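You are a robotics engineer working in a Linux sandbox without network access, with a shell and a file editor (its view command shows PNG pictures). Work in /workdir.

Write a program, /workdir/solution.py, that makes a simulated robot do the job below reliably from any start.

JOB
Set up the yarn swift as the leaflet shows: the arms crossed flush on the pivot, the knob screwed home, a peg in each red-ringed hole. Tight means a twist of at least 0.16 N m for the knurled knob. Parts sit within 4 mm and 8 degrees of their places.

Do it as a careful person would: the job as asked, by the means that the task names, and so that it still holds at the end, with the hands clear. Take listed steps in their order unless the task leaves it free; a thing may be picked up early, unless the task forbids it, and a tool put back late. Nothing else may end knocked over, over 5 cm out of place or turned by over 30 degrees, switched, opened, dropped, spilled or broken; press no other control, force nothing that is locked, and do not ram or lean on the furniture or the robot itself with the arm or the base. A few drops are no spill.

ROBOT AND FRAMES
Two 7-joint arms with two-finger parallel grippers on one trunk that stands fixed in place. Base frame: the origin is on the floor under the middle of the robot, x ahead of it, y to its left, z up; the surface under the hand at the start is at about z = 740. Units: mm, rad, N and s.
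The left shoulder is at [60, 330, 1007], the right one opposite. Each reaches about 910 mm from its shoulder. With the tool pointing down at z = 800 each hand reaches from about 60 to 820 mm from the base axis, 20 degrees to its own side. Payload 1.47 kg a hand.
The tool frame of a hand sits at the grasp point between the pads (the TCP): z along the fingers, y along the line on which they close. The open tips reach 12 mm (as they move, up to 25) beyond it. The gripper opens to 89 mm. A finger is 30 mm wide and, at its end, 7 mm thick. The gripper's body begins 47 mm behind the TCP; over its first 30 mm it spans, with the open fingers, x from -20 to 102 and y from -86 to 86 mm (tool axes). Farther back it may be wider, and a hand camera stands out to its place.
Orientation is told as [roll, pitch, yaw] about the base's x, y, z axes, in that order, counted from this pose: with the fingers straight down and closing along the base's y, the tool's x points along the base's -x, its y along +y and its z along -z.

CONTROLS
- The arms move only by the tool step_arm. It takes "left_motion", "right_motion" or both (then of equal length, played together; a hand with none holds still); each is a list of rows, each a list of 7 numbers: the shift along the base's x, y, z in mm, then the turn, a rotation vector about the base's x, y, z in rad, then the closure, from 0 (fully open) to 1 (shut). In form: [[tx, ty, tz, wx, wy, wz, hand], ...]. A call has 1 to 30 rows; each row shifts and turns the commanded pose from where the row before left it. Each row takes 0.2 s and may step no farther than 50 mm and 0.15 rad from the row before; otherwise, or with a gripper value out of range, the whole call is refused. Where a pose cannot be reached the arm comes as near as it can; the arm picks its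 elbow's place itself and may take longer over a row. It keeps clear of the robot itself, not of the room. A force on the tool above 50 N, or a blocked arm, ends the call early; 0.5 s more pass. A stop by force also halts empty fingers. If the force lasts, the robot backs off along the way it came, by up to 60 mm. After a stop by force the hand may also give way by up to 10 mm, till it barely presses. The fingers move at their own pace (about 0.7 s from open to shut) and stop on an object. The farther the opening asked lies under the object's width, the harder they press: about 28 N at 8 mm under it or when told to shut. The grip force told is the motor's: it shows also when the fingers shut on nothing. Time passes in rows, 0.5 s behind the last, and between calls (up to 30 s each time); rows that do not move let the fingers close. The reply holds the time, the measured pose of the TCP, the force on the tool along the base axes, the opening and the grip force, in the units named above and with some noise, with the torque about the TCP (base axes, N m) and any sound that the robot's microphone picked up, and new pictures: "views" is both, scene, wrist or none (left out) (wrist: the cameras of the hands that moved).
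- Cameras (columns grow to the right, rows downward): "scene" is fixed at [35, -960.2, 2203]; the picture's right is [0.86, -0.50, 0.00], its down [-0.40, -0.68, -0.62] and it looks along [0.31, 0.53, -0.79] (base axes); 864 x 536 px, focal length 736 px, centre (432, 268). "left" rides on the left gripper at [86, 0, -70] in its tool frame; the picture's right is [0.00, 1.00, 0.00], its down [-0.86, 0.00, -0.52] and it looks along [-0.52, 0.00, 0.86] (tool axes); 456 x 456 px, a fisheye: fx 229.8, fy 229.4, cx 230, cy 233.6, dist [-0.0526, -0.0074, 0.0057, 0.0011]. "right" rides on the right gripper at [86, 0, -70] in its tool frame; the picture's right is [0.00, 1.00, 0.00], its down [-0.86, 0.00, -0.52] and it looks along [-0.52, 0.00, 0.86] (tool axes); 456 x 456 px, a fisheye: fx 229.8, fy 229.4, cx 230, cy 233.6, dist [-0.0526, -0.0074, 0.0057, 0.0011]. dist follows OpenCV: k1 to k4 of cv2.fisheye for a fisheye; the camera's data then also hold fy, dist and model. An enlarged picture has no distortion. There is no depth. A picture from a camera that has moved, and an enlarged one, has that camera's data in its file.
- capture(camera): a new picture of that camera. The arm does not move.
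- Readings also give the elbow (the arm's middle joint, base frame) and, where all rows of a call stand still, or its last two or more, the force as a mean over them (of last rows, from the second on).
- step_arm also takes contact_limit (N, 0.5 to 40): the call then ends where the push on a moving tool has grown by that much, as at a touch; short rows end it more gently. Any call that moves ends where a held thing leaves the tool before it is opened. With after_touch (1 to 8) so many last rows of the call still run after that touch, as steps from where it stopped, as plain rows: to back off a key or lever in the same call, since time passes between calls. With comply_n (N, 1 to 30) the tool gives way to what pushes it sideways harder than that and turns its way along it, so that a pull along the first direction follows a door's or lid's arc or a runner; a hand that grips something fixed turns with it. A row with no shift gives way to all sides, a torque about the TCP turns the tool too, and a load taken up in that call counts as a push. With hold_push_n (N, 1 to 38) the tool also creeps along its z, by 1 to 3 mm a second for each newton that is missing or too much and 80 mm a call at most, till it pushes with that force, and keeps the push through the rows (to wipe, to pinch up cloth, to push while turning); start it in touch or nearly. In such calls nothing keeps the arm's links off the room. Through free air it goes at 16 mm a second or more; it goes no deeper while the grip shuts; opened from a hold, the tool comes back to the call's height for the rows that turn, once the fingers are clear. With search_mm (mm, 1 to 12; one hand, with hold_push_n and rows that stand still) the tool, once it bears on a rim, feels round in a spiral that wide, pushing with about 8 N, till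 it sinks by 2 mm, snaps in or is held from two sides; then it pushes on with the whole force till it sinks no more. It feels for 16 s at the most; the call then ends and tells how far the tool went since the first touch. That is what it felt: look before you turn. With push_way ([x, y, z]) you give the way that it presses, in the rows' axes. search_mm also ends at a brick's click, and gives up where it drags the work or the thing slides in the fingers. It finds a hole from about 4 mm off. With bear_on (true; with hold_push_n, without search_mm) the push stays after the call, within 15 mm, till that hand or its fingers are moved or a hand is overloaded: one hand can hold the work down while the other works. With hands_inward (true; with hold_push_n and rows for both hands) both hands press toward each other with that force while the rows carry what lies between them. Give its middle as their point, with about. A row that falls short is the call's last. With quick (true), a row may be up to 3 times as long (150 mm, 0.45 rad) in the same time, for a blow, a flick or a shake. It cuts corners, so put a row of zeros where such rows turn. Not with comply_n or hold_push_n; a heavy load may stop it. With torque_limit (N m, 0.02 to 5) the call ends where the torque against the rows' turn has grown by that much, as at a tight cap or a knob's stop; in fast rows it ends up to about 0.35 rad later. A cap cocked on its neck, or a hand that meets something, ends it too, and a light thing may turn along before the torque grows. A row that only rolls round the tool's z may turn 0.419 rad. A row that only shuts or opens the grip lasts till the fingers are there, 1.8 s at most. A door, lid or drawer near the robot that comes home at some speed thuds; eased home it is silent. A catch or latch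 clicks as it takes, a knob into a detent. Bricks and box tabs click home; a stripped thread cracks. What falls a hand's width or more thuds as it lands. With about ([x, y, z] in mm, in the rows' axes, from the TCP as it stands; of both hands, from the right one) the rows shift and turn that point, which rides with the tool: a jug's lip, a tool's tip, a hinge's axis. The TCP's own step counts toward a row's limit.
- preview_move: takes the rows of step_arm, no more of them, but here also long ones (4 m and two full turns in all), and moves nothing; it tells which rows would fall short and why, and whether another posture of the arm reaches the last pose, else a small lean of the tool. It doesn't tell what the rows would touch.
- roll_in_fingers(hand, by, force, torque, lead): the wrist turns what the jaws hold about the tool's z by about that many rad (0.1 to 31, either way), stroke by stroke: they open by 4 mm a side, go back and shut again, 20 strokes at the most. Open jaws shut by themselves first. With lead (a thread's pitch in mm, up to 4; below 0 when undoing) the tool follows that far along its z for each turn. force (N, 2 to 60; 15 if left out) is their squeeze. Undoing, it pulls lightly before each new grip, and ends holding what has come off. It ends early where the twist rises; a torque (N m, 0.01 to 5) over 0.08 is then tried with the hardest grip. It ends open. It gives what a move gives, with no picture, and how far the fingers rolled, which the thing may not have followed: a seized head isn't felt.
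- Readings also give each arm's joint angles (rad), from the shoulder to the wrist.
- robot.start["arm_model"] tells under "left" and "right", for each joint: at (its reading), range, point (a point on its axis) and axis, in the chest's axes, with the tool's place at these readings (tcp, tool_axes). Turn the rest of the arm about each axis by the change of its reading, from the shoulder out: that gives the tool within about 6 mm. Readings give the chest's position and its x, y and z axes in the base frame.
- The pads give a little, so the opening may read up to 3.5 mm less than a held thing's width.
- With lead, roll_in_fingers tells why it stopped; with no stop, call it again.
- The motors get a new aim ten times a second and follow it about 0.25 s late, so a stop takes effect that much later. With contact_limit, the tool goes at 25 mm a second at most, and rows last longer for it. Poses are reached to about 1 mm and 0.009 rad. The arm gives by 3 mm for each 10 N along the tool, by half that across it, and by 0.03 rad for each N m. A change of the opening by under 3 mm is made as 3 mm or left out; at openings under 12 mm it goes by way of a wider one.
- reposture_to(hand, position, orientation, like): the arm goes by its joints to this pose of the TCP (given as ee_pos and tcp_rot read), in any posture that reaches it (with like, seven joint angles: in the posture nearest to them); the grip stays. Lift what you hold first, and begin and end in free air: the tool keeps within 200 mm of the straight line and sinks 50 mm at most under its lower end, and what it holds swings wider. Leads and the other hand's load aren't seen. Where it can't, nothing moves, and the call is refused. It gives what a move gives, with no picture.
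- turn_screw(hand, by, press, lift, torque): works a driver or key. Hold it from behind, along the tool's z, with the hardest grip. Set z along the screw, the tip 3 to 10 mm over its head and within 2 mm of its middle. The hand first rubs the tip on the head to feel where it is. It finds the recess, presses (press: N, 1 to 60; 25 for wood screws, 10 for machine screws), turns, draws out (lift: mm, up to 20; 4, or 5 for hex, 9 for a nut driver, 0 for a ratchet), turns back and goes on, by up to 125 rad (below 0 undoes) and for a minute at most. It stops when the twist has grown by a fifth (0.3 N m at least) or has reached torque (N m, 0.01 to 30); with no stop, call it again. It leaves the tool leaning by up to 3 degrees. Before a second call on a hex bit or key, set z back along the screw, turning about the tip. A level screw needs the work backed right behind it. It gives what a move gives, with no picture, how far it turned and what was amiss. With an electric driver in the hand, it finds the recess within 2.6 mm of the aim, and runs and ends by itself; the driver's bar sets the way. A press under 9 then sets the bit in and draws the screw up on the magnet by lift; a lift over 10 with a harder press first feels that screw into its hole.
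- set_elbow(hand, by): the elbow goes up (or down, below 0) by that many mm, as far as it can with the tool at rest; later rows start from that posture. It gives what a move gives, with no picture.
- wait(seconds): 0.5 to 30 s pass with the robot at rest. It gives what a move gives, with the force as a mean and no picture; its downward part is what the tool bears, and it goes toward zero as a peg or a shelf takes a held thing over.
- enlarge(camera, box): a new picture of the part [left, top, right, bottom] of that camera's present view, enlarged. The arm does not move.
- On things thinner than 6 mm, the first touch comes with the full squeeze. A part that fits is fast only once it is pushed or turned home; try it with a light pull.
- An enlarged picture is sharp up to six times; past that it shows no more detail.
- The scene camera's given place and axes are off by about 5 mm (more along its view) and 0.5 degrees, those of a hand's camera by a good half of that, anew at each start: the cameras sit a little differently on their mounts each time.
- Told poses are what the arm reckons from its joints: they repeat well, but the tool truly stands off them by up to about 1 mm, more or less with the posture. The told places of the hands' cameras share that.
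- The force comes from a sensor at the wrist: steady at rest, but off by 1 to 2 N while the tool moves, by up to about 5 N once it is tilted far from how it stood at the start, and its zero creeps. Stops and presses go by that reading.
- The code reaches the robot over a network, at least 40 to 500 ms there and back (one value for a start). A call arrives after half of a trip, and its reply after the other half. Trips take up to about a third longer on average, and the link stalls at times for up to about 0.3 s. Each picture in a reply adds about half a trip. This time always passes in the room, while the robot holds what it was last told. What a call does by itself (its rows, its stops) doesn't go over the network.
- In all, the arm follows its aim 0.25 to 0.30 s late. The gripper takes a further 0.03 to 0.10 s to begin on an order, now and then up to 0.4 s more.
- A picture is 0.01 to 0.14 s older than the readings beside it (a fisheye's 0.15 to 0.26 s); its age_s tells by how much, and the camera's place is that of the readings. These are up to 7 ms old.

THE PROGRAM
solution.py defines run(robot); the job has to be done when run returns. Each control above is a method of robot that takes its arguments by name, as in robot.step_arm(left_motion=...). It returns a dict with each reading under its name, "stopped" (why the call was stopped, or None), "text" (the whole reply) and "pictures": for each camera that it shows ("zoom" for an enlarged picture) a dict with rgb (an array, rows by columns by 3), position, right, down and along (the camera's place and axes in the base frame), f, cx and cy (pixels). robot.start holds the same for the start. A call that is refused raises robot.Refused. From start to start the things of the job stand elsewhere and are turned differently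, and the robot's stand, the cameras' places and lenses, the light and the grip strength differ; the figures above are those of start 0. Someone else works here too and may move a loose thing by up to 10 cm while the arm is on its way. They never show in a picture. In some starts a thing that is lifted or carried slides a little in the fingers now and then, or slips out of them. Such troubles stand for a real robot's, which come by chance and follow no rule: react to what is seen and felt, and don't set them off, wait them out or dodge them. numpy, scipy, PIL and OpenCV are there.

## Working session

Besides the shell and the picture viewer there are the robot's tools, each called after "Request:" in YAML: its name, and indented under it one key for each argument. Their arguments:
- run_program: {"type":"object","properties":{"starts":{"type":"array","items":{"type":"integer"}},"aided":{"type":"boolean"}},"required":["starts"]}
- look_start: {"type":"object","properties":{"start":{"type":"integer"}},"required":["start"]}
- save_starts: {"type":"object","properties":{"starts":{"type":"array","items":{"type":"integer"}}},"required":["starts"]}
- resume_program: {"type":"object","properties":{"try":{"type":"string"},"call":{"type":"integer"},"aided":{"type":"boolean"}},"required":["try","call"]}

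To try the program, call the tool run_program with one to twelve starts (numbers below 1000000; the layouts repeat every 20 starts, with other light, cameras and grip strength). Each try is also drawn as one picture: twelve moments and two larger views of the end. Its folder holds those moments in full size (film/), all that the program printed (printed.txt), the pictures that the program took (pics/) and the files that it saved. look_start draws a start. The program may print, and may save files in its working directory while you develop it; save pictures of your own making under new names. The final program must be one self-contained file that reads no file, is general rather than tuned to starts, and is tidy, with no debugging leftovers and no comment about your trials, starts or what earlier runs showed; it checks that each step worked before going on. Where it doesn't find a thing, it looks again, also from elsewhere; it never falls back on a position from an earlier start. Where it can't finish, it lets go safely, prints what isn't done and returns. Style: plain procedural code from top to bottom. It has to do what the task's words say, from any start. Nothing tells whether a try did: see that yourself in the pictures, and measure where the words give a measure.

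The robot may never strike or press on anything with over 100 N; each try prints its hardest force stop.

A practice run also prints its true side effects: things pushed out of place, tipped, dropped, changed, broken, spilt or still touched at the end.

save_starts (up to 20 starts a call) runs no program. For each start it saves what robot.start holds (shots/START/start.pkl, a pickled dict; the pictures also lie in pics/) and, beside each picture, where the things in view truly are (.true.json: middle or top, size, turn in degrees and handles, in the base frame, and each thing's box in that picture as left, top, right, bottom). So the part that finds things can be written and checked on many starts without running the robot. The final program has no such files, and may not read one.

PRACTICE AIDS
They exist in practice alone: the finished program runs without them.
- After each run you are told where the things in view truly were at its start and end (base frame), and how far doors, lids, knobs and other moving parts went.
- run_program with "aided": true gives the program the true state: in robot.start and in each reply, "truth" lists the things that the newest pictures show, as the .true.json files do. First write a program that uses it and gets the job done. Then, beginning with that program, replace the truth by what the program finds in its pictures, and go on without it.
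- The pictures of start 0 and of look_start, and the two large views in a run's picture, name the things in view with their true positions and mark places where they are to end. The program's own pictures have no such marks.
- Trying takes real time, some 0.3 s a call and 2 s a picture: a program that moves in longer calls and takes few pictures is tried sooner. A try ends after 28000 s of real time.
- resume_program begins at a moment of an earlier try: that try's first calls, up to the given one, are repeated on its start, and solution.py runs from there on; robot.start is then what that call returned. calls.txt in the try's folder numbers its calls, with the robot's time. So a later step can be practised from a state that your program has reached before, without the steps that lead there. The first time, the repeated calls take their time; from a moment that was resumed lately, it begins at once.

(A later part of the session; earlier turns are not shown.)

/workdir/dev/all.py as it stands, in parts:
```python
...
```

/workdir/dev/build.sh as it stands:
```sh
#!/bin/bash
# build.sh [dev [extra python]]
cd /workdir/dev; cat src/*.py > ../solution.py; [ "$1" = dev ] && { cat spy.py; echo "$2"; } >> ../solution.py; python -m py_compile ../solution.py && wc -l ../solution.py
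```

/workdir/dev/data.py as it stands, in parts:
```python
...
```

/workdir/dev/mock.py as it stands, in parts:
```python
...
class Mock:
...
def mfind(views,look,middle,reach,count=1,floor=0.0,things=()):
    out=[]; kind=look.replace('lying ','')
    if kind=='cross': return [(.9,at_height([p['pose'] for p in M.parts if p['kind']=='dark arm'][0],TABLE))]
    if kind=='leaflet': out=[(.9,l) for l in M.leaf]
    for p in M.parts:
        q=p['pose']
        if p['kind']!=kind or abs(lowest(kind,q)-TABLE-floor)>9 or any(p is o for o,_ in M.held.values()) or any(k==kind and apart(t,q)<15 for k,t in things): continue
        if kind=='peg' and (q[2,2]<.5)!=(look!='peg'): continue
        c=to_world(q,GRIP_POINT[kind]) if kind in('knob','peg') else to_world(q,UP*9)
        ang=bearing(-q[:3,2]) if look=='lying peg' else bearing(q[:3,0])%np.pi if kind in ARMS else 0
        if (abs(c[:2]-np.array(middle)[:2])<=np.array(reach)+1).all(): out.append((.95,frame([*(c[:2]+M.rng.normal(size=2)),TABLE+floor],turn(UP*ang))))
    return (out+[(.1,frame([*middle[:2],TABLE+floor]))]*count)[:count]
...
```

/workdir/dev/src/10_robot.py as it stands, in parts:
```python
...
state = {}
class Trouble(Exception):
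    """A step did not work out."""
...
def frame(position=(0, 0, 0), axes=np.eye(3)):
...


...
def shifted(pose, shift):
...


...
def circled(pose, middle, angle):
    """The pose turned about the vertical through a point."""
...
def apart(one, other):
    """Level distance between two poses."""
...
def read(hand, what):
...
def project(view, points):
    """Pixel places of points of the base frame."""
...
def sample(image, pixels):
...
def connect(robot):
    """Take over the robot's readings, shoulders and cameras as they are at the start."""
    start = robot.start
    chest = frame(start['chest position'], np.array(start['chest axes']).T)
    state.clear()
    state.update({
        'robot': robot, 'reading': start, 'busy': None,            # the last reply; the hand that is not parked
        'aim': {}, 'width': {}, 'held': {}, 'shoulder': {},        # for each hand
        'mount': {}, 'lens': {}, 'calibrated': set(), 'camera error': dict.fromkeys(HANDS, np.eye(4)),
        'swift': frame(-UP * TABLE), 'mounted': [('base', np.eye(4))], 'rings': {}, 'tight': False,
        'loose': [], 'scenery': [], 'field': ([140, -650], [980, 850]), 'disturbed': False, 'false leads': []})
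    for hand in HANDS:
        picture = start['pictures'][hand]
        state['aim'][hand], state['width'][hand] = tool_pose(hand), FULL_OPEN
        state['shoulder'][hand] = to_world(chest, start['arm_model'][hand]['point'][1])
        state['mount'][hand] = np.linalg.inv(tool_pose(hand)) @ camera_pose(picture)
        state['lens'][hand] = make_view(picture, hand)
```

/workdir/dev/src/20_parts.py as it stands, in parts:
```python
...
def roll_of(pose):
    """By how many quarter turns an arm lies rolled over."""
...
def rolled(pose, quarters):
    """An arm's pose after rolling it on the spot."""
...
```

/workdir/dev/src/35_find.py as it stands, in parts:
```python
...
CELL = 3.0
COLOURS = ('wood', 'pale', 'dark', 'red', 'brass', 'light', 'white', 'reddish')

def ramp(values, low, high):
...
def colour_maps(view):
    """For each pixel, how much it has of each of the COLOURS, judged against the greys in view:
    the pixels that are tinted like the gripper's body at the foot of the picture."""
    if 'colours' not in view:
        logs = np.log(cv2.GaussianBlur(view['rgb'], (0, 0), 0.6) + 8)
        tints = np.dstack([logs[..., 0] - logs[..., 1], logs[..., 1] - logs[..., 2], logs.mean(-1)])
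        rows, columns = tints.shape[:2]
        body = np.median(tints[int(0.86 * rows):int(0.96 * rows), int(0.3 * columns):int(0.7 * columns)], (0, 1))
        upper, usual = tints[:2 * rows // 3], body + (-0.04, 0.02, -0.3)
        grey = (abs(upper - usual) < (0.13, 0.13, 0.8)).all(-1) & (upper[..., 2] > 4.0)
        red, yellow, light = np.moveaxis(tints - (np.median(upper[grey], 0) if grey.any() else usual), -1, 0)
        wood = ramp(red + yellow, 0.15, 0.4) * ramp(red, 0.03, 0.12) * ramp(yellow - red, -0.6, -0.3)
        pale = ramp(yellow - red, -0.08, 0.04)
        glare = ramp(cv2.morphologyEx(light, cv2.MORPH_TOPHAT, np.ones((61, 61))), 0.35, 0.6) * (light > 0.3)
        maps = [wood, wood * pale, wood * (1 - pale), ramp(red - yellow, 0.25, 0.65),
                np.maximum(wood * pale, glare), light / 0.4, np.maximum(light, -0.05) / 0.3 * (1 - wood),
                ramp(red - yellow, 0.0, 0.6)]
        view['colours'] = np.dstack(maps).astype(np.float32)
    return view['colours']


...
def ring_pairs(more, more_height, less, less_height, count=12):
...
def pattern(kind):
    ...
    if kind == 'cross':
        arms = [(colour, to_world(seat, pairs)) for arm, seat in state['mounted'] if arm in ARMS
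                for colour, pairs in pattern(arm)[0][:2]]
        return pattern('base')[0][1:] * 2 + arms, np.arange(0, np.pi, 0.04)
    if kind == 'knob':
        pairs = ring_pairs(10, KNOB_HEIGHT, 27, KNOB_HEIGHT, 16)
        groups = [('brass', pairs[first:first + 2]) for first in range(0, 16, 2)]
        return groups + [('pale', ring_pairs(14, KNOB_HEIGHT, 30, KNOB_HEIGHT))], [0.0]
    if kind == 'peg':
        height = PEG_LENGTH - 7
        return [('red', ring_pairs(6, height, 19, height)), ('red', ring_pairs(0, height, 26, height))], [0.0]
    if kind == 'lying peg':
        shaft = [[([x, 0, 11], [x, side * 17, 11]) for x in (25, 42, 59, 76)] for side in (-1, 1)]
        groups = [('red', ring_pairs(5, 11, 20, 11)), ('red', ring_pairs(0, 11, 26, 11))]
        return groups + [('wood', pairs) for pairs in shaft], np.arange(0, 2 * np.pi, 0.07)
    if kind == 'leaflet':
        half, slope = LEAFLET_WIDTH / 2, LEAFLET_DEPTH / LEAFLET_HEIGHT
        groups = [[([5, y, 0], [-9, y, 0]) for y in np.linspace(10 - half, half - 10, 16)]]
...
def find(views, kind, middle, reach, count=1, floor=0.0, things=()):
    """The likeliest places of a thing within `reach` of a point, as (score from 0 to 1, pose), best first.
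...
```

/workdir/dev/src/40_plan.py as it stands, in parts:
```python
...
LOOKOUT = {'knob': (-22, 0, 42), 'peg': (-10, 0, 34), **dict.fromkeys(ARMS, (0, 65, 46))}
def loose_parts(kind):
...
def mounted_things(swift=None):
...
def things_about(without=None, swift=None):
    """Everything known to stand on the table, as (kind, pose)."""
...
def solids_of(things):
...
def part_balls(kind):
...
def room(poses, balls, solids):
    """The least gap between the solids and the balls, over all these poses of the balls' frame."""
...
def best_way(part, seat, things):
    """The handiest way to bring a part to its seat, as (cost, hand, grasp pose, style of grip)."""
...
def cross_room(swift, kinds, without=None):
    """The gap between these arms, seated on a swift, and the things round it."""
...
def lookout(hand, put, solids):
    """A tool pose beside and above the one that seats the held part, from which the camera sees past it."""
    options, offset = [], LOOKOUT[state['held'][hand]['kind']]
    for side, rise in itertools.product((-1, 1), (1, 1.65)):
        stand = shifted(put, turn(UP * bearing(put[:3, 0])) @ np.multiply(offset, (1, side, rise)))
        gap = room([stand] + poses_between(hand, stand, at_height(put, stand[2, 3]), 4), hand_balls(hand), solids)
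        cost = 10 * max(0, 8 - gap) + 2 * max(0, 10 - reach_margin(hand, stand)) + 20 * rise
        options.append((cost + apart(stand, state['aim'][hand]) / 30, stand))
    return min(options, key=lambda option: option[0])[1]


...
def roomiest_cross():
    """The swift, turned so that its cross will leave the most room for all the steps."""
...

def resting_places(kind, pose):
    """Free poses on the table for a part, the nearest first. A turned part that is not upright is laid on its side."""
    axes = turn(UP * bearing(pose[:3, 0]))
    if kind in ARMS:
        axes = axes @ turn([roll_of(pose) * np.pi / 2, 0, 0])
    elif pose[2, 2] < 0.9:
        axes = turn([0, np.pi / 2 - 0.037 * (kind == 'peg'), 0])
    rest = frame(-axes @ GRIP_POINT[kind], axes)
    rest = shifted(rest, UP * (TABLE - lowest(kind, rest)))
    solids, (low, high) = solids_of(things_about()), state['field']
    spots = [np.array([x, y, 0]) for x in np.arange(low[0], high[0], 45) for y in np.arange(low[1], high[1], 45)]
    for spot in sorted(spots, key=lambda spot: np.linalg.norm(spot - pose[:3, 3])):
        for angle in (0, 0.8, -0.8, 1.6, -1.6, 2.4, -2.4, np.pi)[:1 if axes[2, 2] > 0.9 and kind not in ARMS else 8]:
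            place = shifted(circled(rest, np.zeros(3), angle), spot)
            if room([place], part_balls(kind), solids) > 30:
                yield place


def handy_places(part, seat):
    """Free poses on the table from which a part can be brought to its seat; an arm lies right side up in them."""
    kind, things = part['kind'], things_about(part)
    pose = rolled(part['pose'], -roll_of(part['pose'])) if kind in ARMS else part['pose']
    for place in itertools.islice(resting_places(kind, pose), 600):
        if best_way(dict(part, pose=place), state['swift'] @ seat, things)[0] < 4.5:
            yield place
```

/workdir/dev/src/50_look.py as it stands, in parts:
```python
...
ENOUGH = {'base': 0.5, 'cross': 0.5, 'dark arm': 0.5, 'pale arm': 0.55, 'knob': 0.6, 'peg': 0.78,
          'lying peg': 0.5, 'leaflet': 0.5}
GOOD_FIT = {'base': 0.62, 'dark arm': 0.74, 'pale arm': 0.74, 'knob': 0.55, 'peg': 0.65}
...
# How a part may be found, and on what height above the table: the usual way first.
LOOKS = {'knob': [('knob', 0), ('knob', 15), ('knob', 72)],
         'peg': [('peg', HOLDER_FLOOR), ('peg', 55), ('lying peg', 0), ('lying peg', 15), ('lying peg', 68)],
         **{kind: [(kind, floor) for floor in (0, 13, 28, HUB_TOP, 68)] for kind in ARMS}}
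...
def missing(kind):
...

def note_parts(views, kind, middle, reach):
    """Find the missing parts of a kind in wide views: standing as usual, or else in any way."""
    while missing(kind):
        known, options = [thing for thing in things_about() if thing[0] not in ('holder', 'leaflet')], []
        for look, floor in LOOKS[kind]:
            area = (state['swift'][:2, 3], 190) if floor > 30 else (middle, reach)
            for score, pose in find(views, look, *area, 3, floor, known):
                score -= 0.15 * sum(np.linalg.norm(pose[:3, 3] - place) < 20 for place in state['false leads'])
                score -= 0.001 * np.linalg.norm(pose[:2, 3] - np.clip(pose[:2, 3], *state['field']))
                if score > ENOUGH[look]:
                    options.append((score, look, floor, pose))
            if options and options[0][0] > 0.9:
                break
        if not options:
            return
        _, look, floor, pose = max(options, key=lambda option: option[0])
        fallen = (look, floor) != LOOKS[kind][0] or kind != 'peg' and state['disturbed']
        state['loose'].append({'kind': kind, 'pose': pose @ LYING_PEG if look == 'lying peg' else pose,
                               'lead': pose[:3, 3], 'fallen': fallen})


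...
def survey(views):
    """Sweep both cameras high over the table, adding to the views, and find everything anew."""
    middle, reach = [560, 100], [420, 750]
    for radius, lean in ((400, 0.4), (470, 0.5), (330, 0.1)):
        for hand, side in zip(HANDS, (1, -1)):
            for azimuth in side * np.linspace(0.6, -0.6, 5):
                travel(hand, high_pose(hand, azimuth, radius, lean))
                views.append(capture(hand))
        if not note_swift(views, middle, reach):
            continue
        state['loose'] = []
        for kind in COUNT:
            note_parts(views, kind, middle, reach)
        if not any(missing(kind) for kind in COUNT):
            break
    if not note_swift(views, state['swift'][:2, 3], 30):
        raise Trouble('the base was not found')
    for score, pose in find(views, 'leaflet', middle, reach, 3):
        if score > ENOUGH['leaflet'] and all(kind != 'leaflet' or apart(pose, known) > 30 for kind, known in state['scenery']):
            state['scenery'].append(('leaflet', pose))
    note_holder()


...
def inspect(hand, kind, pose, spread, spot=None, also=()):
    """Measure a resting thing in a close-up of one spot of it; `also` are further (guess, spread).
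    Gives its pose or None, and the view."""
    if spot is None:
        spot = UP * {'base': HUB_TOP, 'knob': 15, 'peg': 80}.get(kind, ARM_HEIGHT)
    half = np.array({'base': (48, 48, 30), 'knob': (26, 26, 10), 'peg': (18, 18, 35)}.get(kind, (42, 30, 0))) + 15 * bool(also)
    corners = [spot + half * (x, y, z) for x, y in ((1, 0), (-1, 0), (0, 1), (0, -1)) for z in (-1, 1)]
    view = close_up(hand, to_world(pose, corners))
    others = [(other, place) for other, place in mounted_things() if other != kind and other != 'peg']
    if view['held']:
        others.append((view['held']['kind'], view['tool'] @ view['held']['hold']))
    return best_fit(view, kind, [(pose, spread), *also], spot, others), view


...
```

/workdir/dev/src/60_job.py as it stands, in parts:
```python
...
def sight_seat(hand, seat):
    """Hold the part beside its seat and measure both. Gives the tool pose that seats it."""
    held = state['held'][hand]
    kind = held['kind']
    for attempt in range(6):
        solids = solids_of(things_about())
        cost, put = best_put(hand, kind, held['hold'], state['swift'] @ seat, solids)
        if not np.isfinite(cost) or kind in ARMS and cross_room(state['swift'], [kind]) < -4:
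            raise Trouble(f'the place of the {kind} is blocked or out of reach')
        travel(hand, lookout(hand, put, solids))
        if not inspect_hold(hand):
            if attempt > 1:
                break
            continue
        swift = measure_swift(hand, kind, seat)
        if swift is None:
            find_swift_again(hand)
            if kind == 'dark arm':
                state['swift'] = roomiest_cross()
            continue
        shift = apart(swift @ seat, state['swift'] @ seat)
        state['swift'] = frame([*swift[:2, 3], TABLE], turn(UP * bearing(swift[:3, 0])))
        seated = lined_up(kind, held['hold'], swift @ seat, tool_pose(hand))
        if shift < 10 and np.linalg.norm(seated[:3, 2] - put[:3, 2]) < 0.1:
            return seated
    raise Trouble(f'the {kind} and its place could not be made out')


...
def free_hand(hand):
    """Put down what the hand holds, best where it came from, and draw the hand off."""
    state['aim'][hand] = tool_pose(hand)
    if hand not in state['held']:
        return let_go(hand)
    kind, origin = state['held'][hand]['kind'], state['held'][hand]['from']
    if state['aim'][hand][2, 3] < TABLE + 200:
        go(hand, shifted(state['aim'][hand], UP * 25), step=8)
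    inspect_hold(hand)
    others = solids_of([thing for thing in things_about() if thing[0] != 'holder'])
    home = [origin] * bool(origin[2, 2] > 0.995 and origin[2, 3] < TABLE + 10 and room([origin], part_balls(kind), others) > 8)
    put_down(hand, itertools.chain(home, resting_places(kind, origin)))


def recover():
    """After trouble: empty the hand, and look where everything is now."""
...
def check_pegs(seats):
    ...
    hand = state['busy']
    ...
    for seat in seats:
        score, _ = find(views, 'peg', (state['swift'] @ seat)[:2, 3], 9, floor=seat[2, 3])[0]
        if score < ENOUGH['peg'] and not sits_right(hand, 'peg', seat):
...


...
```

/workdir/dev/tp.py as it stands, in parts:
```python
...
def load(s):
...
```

```bash
cd /workdir/dev; cat > ty.py <<'E'
from all import *
import pickle,sys
G=pickle.load(open('/workdir/runs/033_start1005/log.pkl','rb'))
for i in (10,11,12,15,16,17):
    v=dict(G['finds'][i]); v['rgb']=v['rgb'].astype(np.float32)
    logs=np.log(cv2.GaussianBlur(v['rgb'],(0,0),.6)+8); t=np.dstack([logs[...,0]-logs[...,1],logs[...,1]-logs[...,2],logs.mean(-1)]).astype(np.float32)
    out=[]
    for P in ([619,94,831],[560,112,808],[700,68,808],[500,-50,740]):
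        px=project(v,np.array(P)+np.array([[x,y,0] for x in(-6,0,6) for y in(-6,0,6)])); out.append(sample(t,px[None])[0].mean(0))
    print(i,[(o-out[-1]).round(2).tolist() for o in out[:-1]])
E
python ty.py
```

```text
10 [[-0.18000000715255737, 0.25999999046325684, 0.3100000023841858], [-0.3799999952316284, -0.25, 0.1899999976158142], [-0.3199999928474426, -0.23999999463558197, -0.8299999833106995]]
11 [[-0.17000000178813934, 0.25999999046325684, 0.7200000286102295], [-0.3400000035762787, -0.23000000417232513, 0.2199999988079071], [-0.3100000023841858, -0.23999999463558197, -0.6899999976158142]]
12 [[-0.12999999523162842, 0.3199999928474426, 0.550000011920929], [-0.3499999940395355, -0.20999999344348907, 0.33000001311302185], [-0.3100000023841858, -0.20000000298023224, -0.5299999713897705]]
15 [[0.20000000298023224, 0.4699999988079071, -0.3499999940395355], [0.029999999329447746, -0.05000000074505806, -0.4699999988079071], [0.0, -0.009999999776482582, -0.46000000834465027]]
16 [[0.17000000178813934, 0.49000000953674316, -0.27000001072883606], [-0.0, -0.09000000357627869, -0.5799999833106995], [-0.05000000074505806, -0.05000000074505806, -0.3499999940395355]]
17 [[0.20000000298023224, 0.49000000953674316, -0.20000000298023224], [0.0, -0.09000000357627869, -0.6399999856948853], [-0.03999999910593033, -0.05999999865889549, -0.3100000023841858]]
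```

```bash
cd /workdir/dev; python - <<'E'
def sub(p,*pairs):
    p='src/'+p; s=open(p).read()
    for a,b in zip(pairs[::2],pairs[1::2]):
        assert s.count(a)==1,(p,a,s.count(a)); s=s.replace(a,b)
    open(p,'w').write(s)
open('ed.py','w').write('''def sub(p,*pairs):
    p='/workdir/dev/src/'+p; s=open(p).read()
    for a,b in zip(pairs[::2],pairs[1::2]):
        assert s.count(a)==1,(p,a,s.count(a)); s=s.replace(a,b)
    open(p,'w').write(s)
''')
sub('35_find.py',"'white', 'reddish')","'white', 'reddish', 'yellow')",
"ramp(red - yellow, 0.0, 0.6)]","ramp(red - yellow, 0.0, 0.6), wood * ramp(yellow - red, 0.08, 0.26)]",
"    if kind == 'peg':\n        height = PEG_LENGTH - 7","""    if kind == 'perched knob':
        return [('yellow', ring_pairs(inner, KNOB_HEIGHT, 26, KNOB_HEIGHT)) for inner in (5, 12)], [0.0]
    if kind == 'peg':
        height = PEG_LENGTH - 7""")
E
cat > ty.py <<'E'
from all import *
import pickle,sys
for run,rng in (('1005',(10,23)),('1005',(10,43)),('1005',(43,56)),('1004',(10,23)),('1058',(10,23)),('1057',(-13,None))):
    G=pickle.load(open(f'/workdir/runs/033_start{run}/log.pkl','rb'))
    V=[dict(v,rgb=v['rgb'].astype(np.float32)) for v in G['finds'][rng[0]:rng[1]]]
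    mid={'1005':(638,88),'1004':(476,-152),'1058':(720,-114),'1057':(460,-203)}[run]
    state['mounted']=[]
    print(run,[(round(s,2),*p[:2,3].round().tolist()) for s,p in find(V,'perched knob',mid,190,3,68)])
E
python ty.py
```

```text
1005 [(0.93, 620.0, 94.0), (0.13, 809.0, 100.0), (0.12, 824.0, 73.0)]
1005 [(0.89, 620.0, 94.0), (0.11, 803.0, 100.0), (0.1, 824.0, 73.0)]
1005 [(0.8, 620.0, 97.0), (0.09, 800.0, 106.0), (0.08, 641.0, 37.0)]
1004 [(0.41, 497.0, -206.0), (0.34, 596.0, -239.0), (0.23, 551.0, -200.0)]
1058 [(0.2, 909.0, -3.0), (0.17, 909.0, 27.0), (0.17, 909.0, -33.0)]
1057 [(0.84, 463.0, -200.0), (0.3, 355.0, -296.0), (0.27, 532.0, -146.0)]
```

```bash
cd /workdir/dev; python - <<'E'
from ed import sub
sub('50_look.py',"'lying peg': 0.5, 'leaflet': 0.5}","'lying peg': 0.5, 'perched knob': 0.55, 'leaflet': 0.5}",
"('knob', 15), ('knob', 72)]","('knob', 15), ('perched knob', 68)]",
'''def note_parts(views, kind, middle, reach):
    """Find the missing parts of a kind in wide views: standing as usual, or else in any way."""
    while missing(kind):''','''def note_parts(views, kind, middle, reach, doubtful=False):
    """Find the missing parts of a kind in wide views: standing as usual, or else in any way.
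    With `doubtful`, one lead is taken up however poor it is, unless a part of the kind is known."""
    while missing(kind) and not (doubtful and loose_parts(kind)):''',
"                if score > ENOUGH[look]:\n                    options.append((score, look, floor, pose))\n            if options and options[0][0] > 0.9:",
"                if score > ENOUGH[look] or doubtful:\n                    options.append((score, look, floor, pose))\n            if options and options[0][0] > 0.9:",
"        fallen = (look, floor) != LOOKS[kind][0] or kind != 'peg' and state['disturbed']",
"        fallen = doubtful or (look, floor) != LOOKS[kind][0] or kind != 'peg' and state['disturbed']",
"""        raise Trouble('the base was not found')
""","""        raise Trouble('the base was not found')
    note_parts(views, state['wanted'], middle, reach, doubtful=True)
""",
"""    others = [(other, place) for other, place in mounted_things() if other != kind and other != 'peg']
""","""    others = [(other, place) for other, place in things_about()
              if other not in (kind, 'holder', 'leaflet') or other == kind == 'peg' and apart(place, pose) > 25]
""")
sub('10_robot.py',"'disturbed': False, 'false leads': []})","'disturbed': False, 'false leads': [],\n        'wanted': 'dark arm'})")
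sub('40_plan.py',"""    options, offset = [], LOOKOUT[state['held'][hand]['kind']]
""","""    options, offset = [], np.subtract(LOOKOUT[state['held'][hand]['kind']], (30 * max(put[2, 0], 0), 0, 0))
""","np.multiply(offset, (1, side, rise))","(offset * (1, side, rise))")
sub('60_job.py',"""    if kind == 'dark arm':
        state['swift'] = roomiest_cross()
    hand = fetch""","""    state['wanted'] = kind
    if kind == 'dark arm':
        state['swift'] = roomiest_cross()
    hand = fetch""","(state['swift'] @ seat)[:2, 3], 9, floor","(state['swift'] @ seat)[:2, 3], 21, floor")
E
grep -n "kind=look" mock.py; sed -i "s/kind=look.replace('lying ','')/kind=look.replace('lying ','').replace('perched ','')/" mock.py
export OMP_NUM_THREADS=1; (python mock.py none 0 20 > /tmp/m1.txt 2>&1 &) ; python mock.py shove 0 40 > /tmp/m2.txt 2>&1; cat /tmp/m1.txt; echo; cat /tmp/m2.txt
```

```text
123:    out=[]; kind=look.replace('lying ','')
....................
.......................23 OK 437s/5s ['shoved peg to [ 493. -104.]', 'HIT peg with hand in set_in/sight_seat/travel'] Trouble: the peg is not where it was seen.
................
```

```bash
cd /workdir/dev; export OMP_NUM_THREADS=1; (timeout 550 python mock.py drop 0 60 > /tmp/m1.txt 2>&1 &) ; timeout 550 python mock.py drop 100 160 -a > /tmp/m2.txt 2>&1; sleep 20; cat /tmp/m1.txt | cut -c1-330; echo; cat /tmp/m2.txt | cut -c1-330
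```

```text
....4 FAIL 2436s/69s ['fell peg [ 554. -282.] up 0', 'spin'] Trouble: the peg slipped out of the fingers. Trouble: the peg could not be picked up. Giving up: still in trouble after 6 attempts. Not done: 1 peg not in place.
....9 OK 479s/4s ['fell knob [ 396. -174.] up 0', 'HIT dark arm with hand in free_hand/let_go/set_fingers', 'spin'] Trouble: the knob slipped out of the fingers.
.......17 OK 458s/4s ['fell peg [ 554. -328.] up 0', 'spin', 'reach right -40 in fetch/pick_up/travel', 'reach right -40 in set_in/sight_seat/travel'] Trouble: the peg slipped out of the fingers.
.......25 FAIL 635s/19s ['fell peg [ 478. -154.] up 0'] Trouble: the peg slipped out of the fingers. Trouble: no clear way for the hand. Trouble: no hand can bring the peg to its place. Giving up: still in trouble after 6 attempts. Not done: 1 peg not in place.
..........36 FAIL 359s/65s ['fell knob [ 739. -284.] up -1'] Trouble: the knob slipped out of the fingers. Trouble: no hand can bring the knob to its place. Giving up: still in trouble after 6 attempts. Not done: 4 peg not in place, 1 knob not in place, the knob not tightened.
..

.................117 FAIL 272s/3s ['fell dark arm [489. -51.] up -1'] Trouble: the dark arm slipped out of the fingers. Trouble: no hand can bring the dark arm to its place. Giving up: still in trouble after 6 attempts. Not done: 1 dark arm not in place, 1 pale arm not in place, 4 peg not in place, 1 knob not in place, the knob 
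..120 FAIL 282s/11s ['fell dark arm [653. -30.] up 0'] Trouble: the dark arm slipped out of the fingers. Trouble: no hand can bring the dark arm to its place. Giving up: still in trouble after 6 attempts. Not done: 1 dark arm not in place, 1 pale arm not in place, 4 peg not in place, 1 knob not in place, the knob not tightened.
................137 FAIL 273s/4s ['fell dark arm [455.  16.] up 0'] Trouble: the dark arm slipped out of the fingers. Trouble: no hand can bring the dark arm to its place. Giving up: still in trouble after 6 attempts. Not done: 1 dark arm not in place, 1 pale arm not in place, 4 peg not in place, 1 knob not in place, the knob no
.........147 FAIL 286s/11s ['fell dark arm [493.  -4.] up -1'] Trouble: the dark arm slipped out of the fingers. Trouble: no hand can bring the dark arm to its place. Giving up: still in trouble after 6 attempts. Not done: 1 dark arm not in place, 1 pale arm not in place, 4 peg not in place, 1 knob not in place, the knob not tig
.149 OK 499s/5s ['fell dark arm [411. 125.] up -0', 'laid over', 'reach right -20 in relay/put_down/let_go'] Trouble: the dark arm slipped out of the fingers.
....154 FAIL 284s/13s ['fell dark arm [539. -71.] up 0'] Trouble: the dark arm slipped out of the fingers. Trouble: no hand can bring the dark arm to its place. Giving up: still in trouble after 6 attempts. Not done: 1 dark arm not in place, 1 pale arm not in place, 4 peg not in place, 1 knob not in place, the knob not tightened
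.....
```

```bash
cd /workdir/dev; cat t2.py; export OMP_NUM_THREADS=1; python t2.py drop 117 120 137 147 154 -a 2>&1 | tail -8; cp m.png m1.png; python t2.py drop 4 25 36 2>&1 | tail
```

```text
import mock as K,sys
from mock import *
class Stop(BaseException): pass
def pers(step,*a):
    for n in range(2):
        try:
            if n: recover()
            return step(*a)
        except Trouble as t:
            if 'no hand' in str(t) or 'no ' in str(t): raise Stop
G['persist']=pers
ims=[]
for seed in map(int,sys.argv[2:]):
    K.M=Mock(seed,sys.argv[1])
    try:
        with contextlib.redirect_stdout(io.StringIO()): G['run'](K.M)
    except Stop: pass
    im=np.full((330,400,3),255,np.uint8); c=state['swift'][:3,3]; px=lambda p:(int(200-(p[1]-c[1])*.55),int(165-(p[0]-c[0])*.55))
    for k,q in sorted(things_about(),key=lambda t:t[1][2,3]):
        if k=='leaflet': cv2.line(im,px(to_world(q,[0,-210,0])),px(to_world(q,[0,210,0])),(0,0,0),2); continue
        if k in('holder','base'): cv2.circle(im,px(q[:3,3]),int(.55*(38 if k=='holder' else 82)),(150,150,150),1); continue
        for b in part_balls(k): cv2.circle(im,px(to_world(q,b[:3])),int(b[3]*.55),{'peg':(0,0,255),'knob':(0,200,200)}.get(k,(50,100,150)),1)
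    cv2.putText(im,f'{seed} {c[:2].round()}',(5,15),0,.5,(0,0,0)); cv2.rectangle(im,(0,0),(399,329),(0,0,0)); ims.append(im)
while len(ims)%4: ims.append(ims[0]*0)
cv2.imwrite('m.png',np.vstack([np.hstack(ims[i:i+4]) for i in range(0,len(ims),4)]))
Traceback (most recent call last):
  File "/workdir/dev/t2.py", line 13, in <module>
    for seed in map(int,sys.argv[2:]):
                ~~~^^^^^^^^^^^^^^^^^^
ValueError: invalid literal for int() with base 10: '-a'
```

```bash
cd /workdir/dev; sed -i 's/for seed in map(int,sys.argv\[2:\]):/for seed in [int(a) for a in sys.argv[2:] if a[0]!="-"]:/; s/    im=np.full/    print(seed,[(p["kind"],roll_of(p["pose"])) for p in state["loose"] if p["kind"] in ARMS])\n    im=np.full/' t2.py; export OMP_NUM_THREADS=1; cp m.png m1.png; python t2.py drop 117 120 137 147 154 -a 2>&1 | tail -8; python -c "
import cv2,numpy as np
cv2.imwrite('m.png',np.vstack([cv2.imread('m.png'),cv2.imread('m1.png')]))"
```

```text
117 [('dark arm', 2), ('pale arm', 0)]
120 [('dark arm', 1), ('pale arm', 0)]
137 [('dark arm', 3), ('pale arm', 0)]
147 [('dark arm', 2), ('pale arm', 0)]
154 [('dark arm', 1), ('pale arm', 0)]
```

View /workdir/dev/m.png

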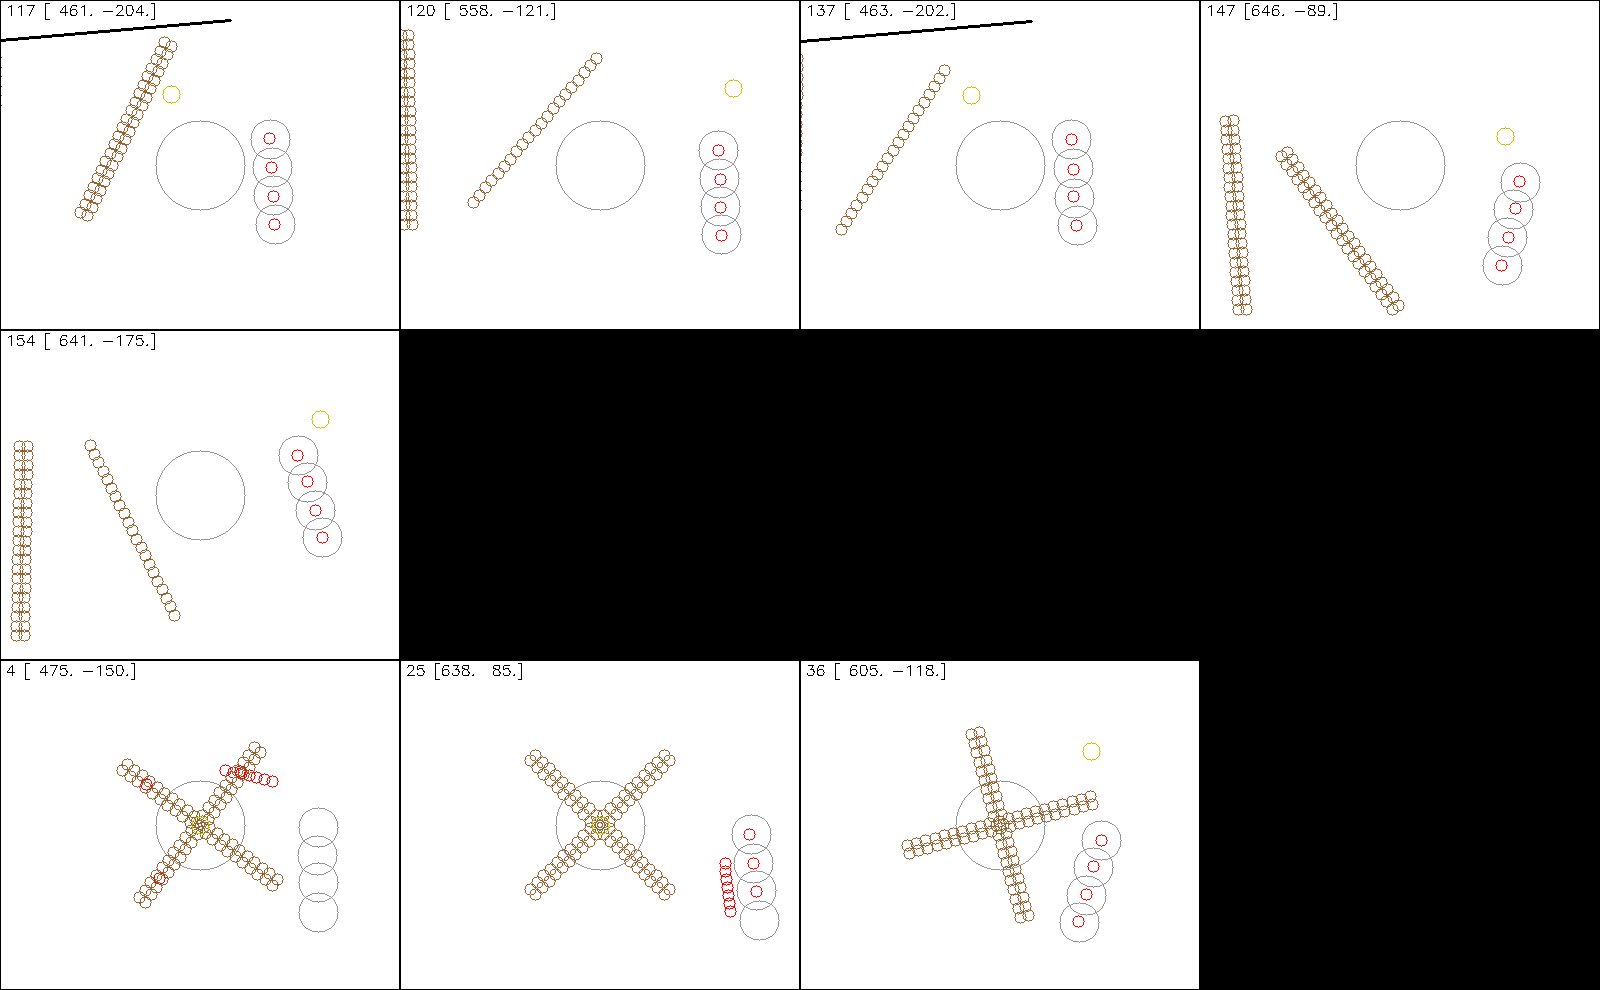

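```bash
cd /workdir/dev; cat > t3.py <<'E'
import mock as K,sys
from mock import *
class Stop(BaseException): pass
def pers(step,*a):
    for n in range(2):
        try:
            if n: recover()
            return step(*a)
        except Trouble as t:
            if 'no hand' in str(t) or 'no ' in str(t): raise Stop
G['persist']=pers
for seed in [int(a) for a in sys.argv[2:] if a[0]!="-"]:
    K.M=Mock(seed,sys.argv[1])
    try:
        with contextlib.redirect_stdout(io.StringIO()): G['run'](K.M)
    except Stop: pass
    kind=state['wanted']; part=loose_parts(kind)[0]; things=things_about(part)
    seat=SEATS.get(kind)
    pose = rolled(part['pose'], -roll_of(part['pose'])) if kind in ARMS else part['pose']
    R=list(itertools.islice(resting_places(kind,pose),600))
    C=[best_way(dict(part,pose=p),state['swift']@seat,things)[0] for p in R]
    print(seed,kind,'field',np.array(state['field']).round().tolist(),'lift',best_way(part,part['pose'],things)[0],'resting',len(R),'costs',np.sort(C)[:5].round(1), 'cross room',cross_room(state['swift'],[kind],part))
    if kind in ARMS and roll_of(part['pose'])%2: print('  side',[round(best_way(part,rolled(p,.55),things)[0],1) for p,c in zip(R,C) if c<6][:10])
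E
export OMP_NUM_THREADS=1; python t3.py drop 117 120 137 147 154 -a; python t3.py drop 36
```

```text
117 dark arm field [[353.0, -341.0], [589.0, 179.0]] lift 1.076133016473912 resting 0 costs [] cross room 11.550704538667915
120 dark arm field [[431.0, -363.0], [696.0, 231.0]] lift 0.9562494447184704 resting 1 costs [1.2] cross room 100.0
  side [inf]
137 dark arm field [[352.0, -342.0], [590.0, 178.0]] lift 0.8117659239882876 resting 0 costs [] cross room 13.398419930107359
  side []
147 dark arm field [[464.0, -307.0], [699.0, 212.0]] lift 0.6633090878600687 resting 0 costs [] cross room 40.405357210065326
154 dark arm field [[556.0, -397.0], [780.0, 148.0]] lift 0.7764389200497244 resting 1 costs [0.8] cross room 39.50721282107472
  side [inf]
36 knob field [[428.0, -303.0], [704.0, 267.0]] lift 6.554650567394879 resting 331 costs [1.9 2.  2.  2.  2. ] cross room 69.54872270355224
```

```bash
cd /workdir/dev; python - <<'E'
from ed import sub
sub('40_plan.py','''def resting_places(kind, pose):
    """Free poses on the table for a part, the nearest first. A turned part that is not upright is laid on its side."""''',
'''def resting_places(kind, pose, things):
    """Poses on the table for a part that are clear of the things, the roomy and near ones first.
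    A turned part that is not upright is laid on its side."""''',
"    rest = frame(-axes @ GRIP_POINT[kind], axes)\n","    rest = frame(-axes @ part_balls(kind)[:, :3].mean(0), axes)\n",
"""    solids, (low, high) = solids_of(things_about()), state['field']
    spots = [np.array([x, y, 0]) for x in np.arange(low[0], high[0], 45) for y in np.arange(low[1], high[1], 45)]
    for spot in sorted(spots, key=lambda spot: np.linalg.norm(spot - pose[:3, 3])):
        for angle in (0, 0.8, -0.8, 1.6, -1.6, 2.4, -2.4, np.pi)[:1 if axes[2, 2] > 0.9 and kind not in ARMS else 8]:
            place = shifted(circled(rest, np.zeros(3), angle), spot)
            if room([place], part_balls(kind), solids) > 30:
                yield place
""","""    solids, (low, high) = solids_of(things), state['field']
    spots = [np.array([x, y, 0]) for x in np.arange(low[0], high[0], 40) for y in np.arange(low[1], high[1], 40)]
    spots.sort(key=lambda spot: np.linalg.norm(spot - pose[:3, 3]))
    angles = np.arange(0, np.pi, np.pi / 8) if kind in ARMS else [0] if axes[2, 2] > 0.9 else np.arange(8) * np.pi / 4
    for (least, most), spot, angle in itertools.product(((30, np.inf), (14, 30)), spots, angles):
        place = shifted(circled(rest, np.zeros(3), angle), spot)
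        if least < room([place], part_balls(kind), solids) <= most:
            yield place
""","resting_places(kind, pose), 600","resting_places(kind, pose, things), 600")
sub('60_job.py',"resting_places(kind, origin))","resting_places(kind, origin, things_about()))")
E
sed -i 's/resting_places(kind,pose)/resting_places(kind,pose,things)/' t3.py
export OMP_NUM_THREADS=1; (timeout 550 python mock.py drop 100 140 -a > /tmp/m1.txt 2>&1 &) ; timeout 550 python mock.py drop 140 180 -a > /tmp/m2.txt 2>&1; sleep 20; cat /tmp/m1.txt | cut -c1-250; echo; cat /tmp/m2.txt | cut -c1-250
```

```text
......106 OK 488s/5s ['fell pale arm [716. 285.] up -0', 'laid over', 'reach left -20 in relay/put_down/let_go', 'reach left -40 in relay/put_down/let_go'] Trouble: the pale arm slipped out of the fingers.
.................................

........................................
```

```bash
cd /workdir/dev
./build.sh dev
```

```text
1782 ../solution.py
```

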